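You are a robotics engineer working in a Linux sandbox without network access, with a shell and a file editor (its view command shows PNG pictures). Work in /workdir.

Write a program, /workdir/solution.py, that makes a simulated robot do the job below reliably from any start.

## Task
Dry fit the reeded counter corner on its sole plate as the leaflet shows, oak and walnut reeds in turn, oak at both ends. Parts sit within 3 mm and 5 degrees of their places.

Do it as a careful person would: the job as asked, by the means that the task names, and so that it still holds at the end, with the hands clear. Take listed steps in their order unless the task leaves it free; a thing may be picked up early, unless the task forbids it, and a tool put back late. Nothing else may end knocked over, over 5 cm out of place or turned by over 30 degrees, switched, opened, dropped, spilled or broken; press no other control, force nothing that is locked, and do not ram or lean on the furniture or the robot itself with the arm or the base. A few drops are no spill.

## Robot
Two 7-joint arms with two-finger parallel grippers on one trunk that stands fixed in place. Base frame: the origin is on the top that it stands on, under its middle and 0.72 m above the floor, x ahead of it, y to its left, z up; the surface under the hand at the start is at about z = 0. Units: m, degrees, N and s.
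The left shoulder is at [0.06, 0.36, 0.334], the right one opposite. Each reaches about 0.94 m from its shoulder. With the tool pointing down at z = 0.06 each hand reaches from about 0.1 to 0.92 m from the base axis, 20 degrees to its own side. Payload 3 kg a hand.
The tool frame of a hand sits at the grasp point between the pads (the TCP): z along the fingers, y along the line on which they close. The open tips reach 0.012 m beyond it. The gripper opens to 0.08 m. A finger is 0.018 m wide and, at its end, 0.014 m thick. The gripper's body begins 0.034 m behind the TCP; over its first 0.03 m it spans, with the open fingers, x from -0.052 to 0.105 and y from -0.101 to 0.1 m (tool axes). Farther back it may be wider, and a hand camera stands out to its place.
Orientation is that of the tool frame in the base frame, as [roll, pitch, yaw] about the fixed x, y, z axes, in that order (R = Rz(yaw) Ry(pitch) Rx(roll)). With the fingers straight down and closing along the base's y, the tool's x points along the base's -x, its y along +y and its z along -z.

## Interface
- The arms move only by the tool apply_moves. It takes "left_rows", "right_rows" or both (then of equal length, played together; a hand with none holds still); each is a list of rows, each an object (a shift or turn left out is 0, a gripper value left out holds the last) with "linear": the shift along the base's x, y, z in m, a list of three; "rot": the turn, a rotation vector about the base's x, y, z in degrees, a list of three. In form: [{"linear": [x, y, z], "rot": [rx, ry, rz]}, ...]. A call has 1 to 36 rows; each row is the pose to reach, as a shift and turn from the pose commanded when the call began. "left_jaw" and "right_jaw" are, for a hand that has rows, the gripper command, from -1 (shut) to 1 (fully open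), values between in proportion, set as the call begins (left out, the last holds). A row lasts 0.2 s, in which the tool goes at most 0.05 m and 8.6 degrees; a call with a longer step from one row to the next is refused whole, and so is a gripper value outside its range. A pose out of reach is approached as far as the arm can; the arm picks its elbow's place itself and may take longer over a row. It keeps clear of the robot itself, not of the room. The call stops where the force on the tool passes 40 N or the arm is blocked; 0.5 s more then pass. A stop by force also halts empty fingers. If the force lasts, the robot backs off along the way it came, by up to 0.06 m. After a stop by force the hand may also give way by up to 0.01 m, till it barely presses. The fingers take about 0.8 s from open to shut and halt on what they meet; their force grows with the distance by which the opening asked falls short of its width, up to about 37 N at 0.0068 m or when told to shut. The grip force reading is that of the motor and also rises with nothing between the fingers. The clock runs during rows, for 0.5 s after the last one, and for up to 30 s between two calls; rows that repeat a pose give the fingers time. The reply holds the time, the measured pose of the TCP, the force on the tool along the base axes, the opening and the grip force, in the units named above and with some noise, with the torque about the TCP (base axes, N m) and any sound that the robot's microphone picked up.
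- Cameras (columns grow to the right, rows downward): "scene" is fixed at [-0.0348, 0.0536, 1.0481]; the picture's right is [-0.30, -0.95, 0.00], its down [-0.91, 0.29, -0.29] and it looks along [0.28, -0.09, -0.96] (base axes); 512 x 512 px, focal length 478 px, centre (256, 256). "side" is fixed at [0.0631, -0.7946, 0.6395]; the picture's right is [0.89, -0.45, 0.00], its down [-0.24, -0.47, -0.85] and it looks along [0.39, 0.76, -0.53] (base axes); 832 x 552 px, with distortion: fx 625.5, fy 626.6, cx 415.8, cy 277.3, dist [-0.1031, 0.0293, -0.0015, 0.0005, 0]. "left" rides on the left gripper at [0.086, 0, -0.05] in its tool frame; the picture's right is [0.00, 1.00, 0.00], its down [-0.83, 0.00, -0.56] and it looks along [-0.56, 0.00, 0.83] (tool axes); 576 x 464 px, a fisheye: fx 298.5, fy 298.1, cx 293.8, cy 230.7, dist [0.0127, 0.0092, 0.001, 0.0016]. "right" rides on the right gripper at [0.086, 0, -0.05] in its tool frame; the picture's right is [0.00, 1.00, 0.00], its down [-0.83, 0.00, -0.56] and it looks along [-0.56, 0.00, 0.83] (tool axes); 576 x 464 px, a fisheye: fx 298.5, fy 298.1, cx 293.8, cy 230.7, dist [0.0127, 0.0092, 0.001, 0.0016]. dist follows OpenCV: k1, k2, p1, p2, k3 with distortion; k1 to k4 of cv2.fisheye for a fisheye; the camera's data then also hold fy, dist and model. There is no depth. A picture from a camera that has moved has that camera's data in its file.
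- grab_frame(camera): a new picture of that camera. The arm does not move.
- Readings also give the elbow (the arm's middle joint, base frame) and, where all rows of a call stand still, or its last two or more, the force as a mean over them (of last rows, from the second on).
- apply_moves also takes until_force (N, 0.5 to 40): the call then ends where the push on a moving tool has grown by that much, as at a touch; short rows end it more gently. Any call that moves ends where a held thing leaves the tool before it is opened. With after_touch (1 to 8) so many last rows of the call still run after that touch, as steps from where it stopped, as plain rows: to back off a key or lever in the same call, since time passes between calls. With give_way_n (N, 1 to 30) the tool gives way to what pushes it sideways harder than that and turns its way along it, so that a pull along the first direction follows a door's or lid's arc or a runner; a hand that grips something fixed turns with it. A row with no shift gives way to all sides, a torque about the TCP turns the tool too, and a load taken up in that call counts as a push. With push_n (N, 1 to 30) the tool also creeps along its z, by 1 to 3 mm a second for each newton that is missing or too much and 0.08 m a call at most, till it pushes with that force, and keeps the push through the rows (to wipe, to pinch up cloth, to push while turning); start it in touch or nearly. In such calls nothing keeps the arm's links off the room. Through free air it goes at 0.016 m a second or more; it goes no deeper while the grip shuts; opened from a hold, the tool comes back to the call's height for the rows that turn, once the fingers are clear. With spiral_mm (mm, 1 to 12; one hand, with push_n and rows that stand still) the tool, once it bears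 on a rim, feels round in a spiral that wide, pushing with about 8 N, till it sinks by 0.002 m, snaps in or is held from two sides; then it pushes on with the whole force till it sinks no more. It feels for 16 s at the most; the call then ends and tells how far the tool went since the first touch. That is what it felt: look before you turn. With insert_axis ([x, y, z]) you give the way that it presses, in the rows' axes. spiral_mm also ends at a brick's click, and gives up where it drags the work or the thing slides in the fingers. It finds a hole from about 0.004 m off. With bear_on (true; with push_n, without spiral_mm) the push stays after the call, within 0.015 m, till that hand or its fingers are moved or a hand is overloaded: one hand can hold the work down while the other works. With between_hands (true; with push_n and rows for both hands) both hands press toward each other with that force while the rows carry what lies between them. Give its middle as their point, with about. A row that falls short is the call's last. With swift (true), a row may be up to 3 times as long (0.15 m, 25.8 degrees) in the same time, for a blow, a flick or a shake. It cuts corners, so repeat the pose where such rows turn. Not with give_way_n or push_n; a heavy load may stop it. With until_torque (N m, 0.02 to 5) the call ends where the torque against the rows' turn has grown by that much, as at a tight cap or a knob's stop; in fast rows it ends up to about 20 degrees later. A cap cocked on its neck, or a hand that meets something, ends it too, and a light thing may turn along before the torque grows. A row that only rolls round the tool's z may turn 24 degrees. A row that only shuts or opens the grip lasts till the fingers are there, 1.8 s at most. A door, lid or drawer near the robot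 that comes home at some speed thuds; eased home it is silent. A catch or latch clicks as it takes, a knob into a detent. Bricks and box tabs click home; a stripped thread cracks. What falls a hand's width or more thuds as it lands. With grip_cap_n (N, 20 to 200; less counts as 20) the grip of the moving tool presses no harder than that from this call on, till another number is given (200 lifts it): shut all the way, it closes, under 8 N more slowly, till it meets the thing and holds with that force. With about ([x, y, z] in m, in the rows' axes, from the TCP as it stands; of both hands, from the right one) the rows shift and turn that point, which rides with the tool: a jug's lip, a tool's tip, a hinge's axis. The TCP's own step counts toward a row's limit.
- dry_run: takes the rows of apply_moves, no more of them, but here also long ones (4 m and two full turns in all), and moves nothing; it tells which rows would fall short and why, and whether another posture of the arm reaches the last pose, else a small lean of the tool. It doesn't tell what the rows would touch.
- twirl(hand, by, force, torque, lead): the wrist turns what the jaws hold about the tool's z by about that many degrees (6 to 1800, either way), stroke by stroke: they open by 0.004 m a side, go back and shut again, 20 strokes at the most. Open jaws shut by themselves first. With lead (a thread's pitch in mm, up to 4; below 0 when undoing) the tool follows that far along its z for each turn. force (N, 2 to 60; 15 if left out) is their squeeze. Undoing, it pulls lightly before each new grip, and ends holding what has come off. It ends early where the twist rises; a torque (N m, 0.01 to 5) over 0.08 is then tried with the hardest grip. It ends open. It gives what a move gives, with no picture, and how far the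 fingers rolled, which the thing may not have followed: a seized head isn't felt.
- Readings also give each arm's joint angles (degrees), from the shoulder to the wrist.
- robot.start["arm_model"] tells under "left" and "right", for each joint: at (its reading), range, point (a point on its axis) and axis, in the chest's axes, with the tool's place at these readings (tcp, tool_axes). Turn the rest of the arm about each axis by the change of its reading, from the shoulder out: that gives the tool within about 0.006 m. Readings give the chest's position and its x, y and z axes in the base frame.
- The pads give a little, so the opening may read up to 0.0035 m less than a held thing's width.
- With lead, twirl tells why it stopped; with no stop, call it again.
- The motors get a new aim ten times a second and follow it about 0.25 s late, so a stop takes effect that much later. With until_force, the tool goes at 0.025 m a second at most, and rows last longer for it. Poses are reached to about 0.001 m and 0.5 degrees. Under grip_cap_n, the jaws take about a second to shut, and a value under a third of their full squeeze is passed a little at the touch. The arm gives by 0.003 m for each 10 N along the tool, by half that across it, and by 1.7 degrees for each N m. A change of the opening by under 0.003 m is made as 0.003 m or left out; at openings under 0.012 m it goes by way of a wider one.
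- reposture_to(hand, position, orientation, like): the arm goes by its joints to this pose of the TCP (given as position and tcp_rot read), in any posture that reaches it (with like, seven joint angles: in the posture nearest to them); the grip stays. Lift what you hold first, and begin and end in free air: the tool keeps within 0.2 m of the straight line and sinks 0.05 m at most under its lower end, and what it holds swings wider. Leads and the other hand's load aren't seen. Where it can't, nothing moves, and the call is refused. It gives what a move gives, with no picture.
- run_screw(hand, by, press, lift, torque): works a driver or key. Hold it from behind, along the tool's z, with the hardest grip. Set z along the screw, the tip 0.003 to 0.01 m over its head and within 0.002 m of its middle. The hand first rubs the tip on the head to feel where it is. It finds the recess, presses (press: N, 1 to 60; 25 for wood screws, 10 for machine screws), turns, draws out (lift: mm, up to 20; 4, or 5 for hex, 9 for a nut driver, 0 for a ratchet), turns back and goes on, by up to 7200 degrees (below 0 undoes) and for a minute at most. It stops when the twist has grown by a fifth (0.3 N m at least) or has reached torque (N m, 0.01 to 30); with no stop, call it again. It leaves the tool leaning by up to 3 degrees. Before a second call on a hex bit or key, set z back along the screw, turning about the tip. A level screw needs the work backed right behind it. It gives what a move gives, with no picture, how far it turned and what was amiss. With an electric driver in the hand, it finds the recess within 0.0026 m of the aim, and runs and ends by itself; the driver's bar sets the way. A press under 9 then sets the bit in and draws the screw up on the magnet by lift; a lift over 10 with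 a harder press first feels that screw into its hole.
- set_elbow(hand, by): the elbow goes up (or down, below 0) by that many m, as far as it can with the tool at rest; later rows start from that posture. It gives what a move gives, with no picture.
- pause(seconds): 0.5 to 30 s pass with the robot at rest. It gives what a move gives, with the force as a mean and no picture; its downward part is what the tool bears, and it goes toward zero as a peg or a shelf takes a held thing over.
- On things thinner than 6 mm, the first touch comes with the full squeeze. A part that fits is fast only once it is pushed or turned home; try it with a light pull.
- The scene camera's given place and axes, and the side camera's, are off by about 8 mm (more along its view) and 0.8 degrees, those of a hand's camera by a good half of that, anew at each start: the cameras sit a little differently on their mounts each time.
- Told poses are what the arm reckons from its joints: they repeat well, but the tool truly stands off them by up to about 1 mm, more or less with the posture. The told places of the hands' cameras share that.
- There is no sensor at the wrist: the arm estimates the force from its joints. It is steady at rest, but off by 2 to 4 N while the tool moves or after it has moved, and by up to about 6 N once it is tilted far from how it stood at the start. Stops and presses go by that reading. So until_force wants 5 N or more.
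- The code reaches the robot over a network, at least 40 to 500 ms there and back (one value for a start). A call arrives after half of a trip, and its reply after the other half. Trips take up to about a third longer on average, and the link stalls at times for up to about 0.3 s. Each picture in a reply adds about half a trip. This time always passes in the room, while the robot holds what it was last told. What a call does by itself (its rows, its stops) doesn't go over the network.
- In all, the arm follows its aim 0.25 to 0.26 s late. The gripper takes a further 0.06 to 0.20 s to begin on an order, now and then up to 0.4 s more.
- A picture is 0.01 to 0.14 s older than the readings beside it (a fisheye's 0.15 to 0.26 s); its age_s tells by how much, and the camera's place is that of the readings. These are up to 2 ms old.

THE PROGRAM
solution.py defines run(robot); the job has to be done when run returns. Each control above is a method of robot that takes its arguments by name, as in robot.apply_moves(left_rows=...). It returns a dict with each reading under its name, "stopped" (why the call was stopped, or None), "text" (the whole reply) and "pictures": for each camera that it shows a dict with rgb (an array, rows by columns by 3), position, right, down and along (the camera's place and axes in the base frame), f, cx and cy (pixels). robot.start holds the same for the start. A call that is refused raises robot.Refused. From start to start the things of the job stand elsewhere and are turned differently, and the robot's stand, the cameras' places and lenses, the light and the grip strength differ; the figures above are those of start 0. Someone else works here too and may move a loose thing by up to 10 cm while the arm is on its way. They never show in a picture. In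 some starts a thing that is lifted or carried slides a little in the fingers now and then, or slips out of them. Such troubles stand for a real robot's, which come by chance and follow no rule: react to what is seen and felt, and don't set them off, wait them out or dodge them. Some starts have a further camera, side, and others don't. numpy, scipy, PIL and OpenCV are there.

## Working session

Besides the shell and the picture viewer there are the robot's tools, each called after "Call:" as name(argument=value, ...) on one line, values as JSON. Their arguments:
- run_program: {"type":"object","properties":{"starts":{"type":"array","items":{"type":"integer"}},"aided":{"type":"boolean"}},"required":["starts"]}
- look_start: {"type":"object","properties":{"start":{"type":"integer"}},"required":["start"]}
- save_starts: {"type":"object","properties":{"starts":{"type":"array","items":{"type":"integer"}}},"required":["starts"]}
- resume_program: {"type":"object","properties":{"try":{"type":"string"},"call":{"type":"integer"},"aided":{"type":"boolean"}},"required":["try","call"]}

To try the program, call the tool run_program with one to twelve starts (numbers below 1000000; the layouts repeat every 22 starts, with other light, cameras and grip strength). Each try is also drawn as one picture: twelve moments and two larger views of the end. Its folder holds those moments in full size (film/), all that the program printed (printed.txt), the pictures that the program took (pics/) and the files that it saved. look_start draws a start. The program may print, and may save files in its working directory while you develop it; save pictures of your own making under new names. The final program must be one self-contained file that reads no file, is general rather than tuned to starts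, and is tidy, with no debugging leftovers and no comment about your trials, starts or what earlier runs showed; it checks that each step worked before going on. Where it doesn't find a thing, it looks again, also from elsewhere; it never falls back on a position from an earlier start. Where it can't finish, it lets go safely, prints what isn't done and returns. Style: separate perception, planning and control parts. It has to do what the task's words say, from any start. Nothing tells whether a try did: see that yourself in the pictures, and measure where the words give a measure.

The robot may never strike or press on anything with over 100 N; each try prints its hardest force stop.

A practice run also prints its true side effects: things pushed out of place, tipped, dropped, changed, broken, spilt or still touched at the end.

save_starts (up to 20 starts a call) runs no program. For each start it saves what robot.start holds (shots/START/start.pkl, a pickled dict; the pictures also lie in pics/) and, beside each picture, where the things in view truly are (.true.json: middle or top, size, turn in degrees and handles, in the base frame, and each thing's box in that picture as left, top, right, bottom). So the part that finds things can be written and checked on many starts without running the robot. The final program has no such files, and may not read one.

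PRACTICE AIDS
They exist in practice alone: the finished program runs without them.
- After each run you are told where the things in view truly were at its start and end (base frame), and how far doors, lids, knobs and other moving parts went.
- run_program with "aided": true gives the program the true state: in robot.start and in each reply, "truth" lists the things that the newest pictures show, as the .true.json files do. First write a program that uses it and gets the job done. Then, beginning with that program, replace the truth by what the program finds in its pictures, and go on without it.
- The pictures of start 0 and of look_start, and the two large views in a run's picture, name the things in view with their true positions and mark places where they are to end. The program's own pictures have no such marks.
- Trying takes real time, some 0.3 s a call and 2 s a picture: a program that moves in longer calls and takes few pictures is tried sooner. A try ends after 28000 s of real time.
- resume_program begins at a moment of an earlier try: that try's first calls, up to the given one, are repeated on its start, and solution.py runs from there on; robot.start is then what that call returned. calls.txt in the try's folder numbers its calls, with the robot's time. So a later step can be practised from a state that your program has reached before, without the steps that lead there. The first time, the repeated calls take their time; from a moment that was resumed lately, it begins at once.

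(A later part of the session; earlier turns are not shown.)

View /workdir/v/a66.png

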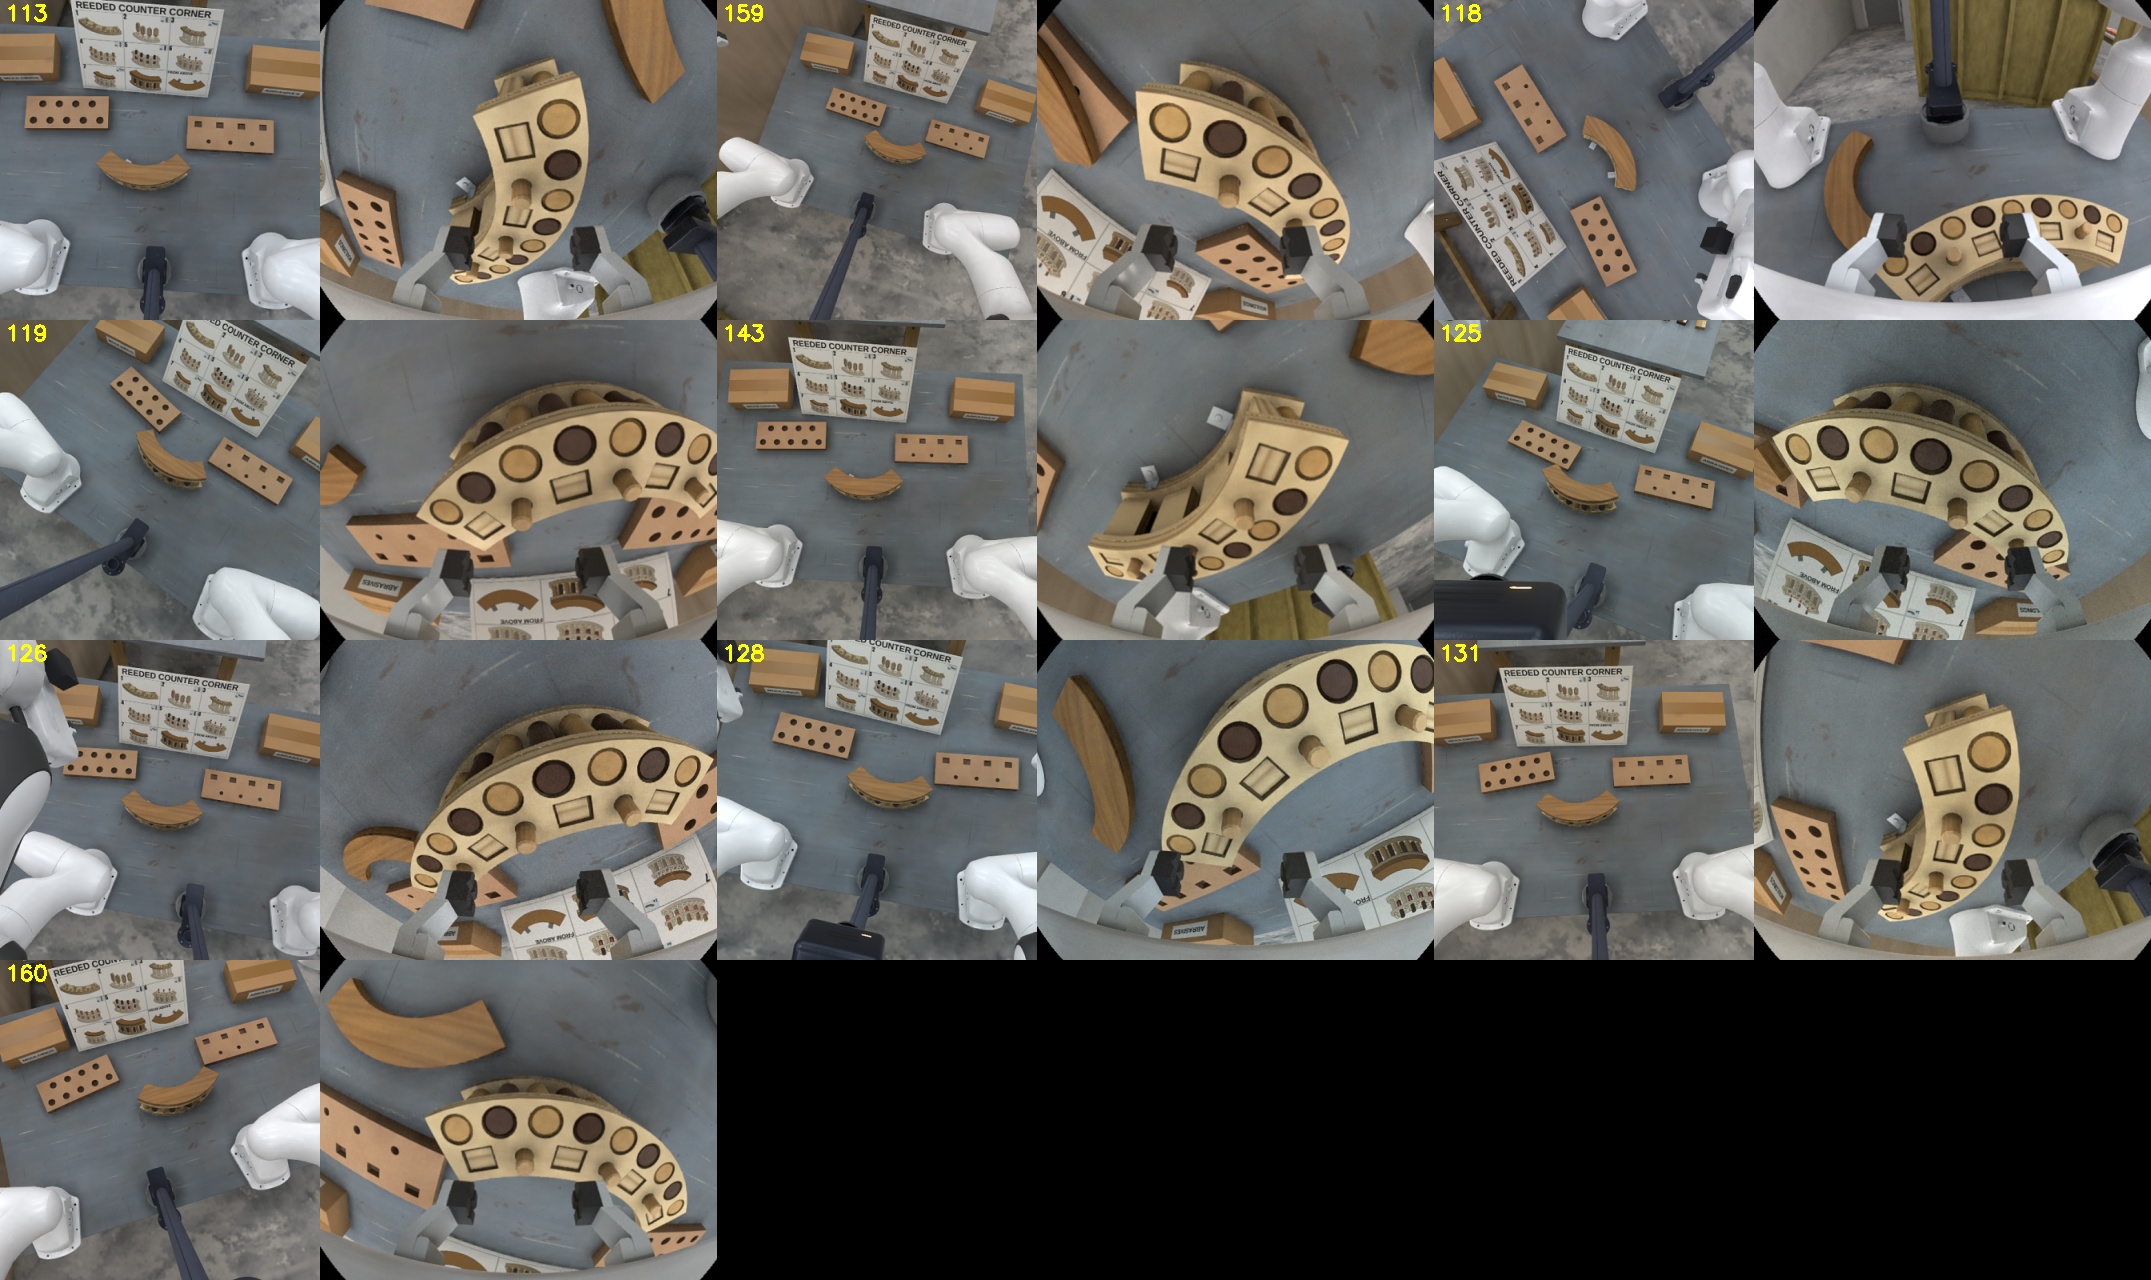

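View /workdir/v/a64.png

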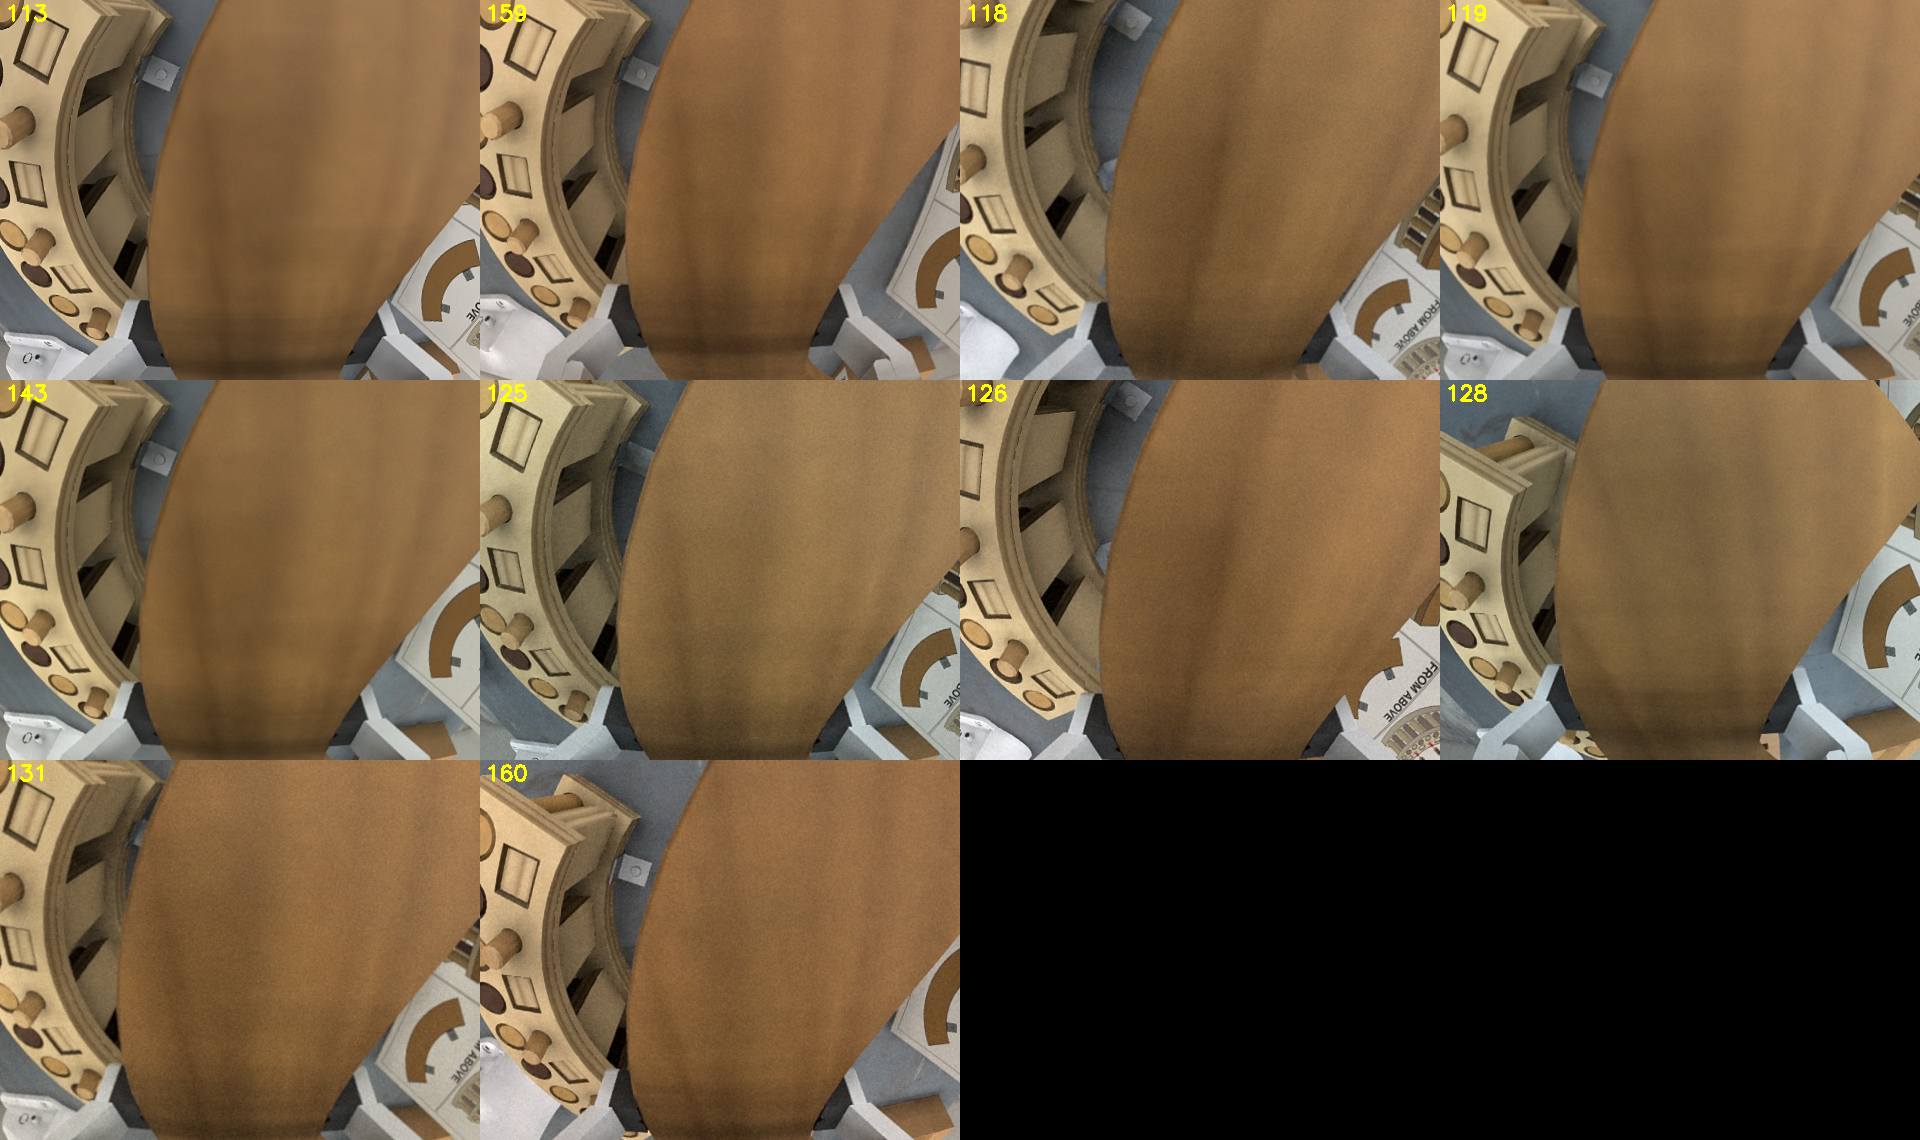

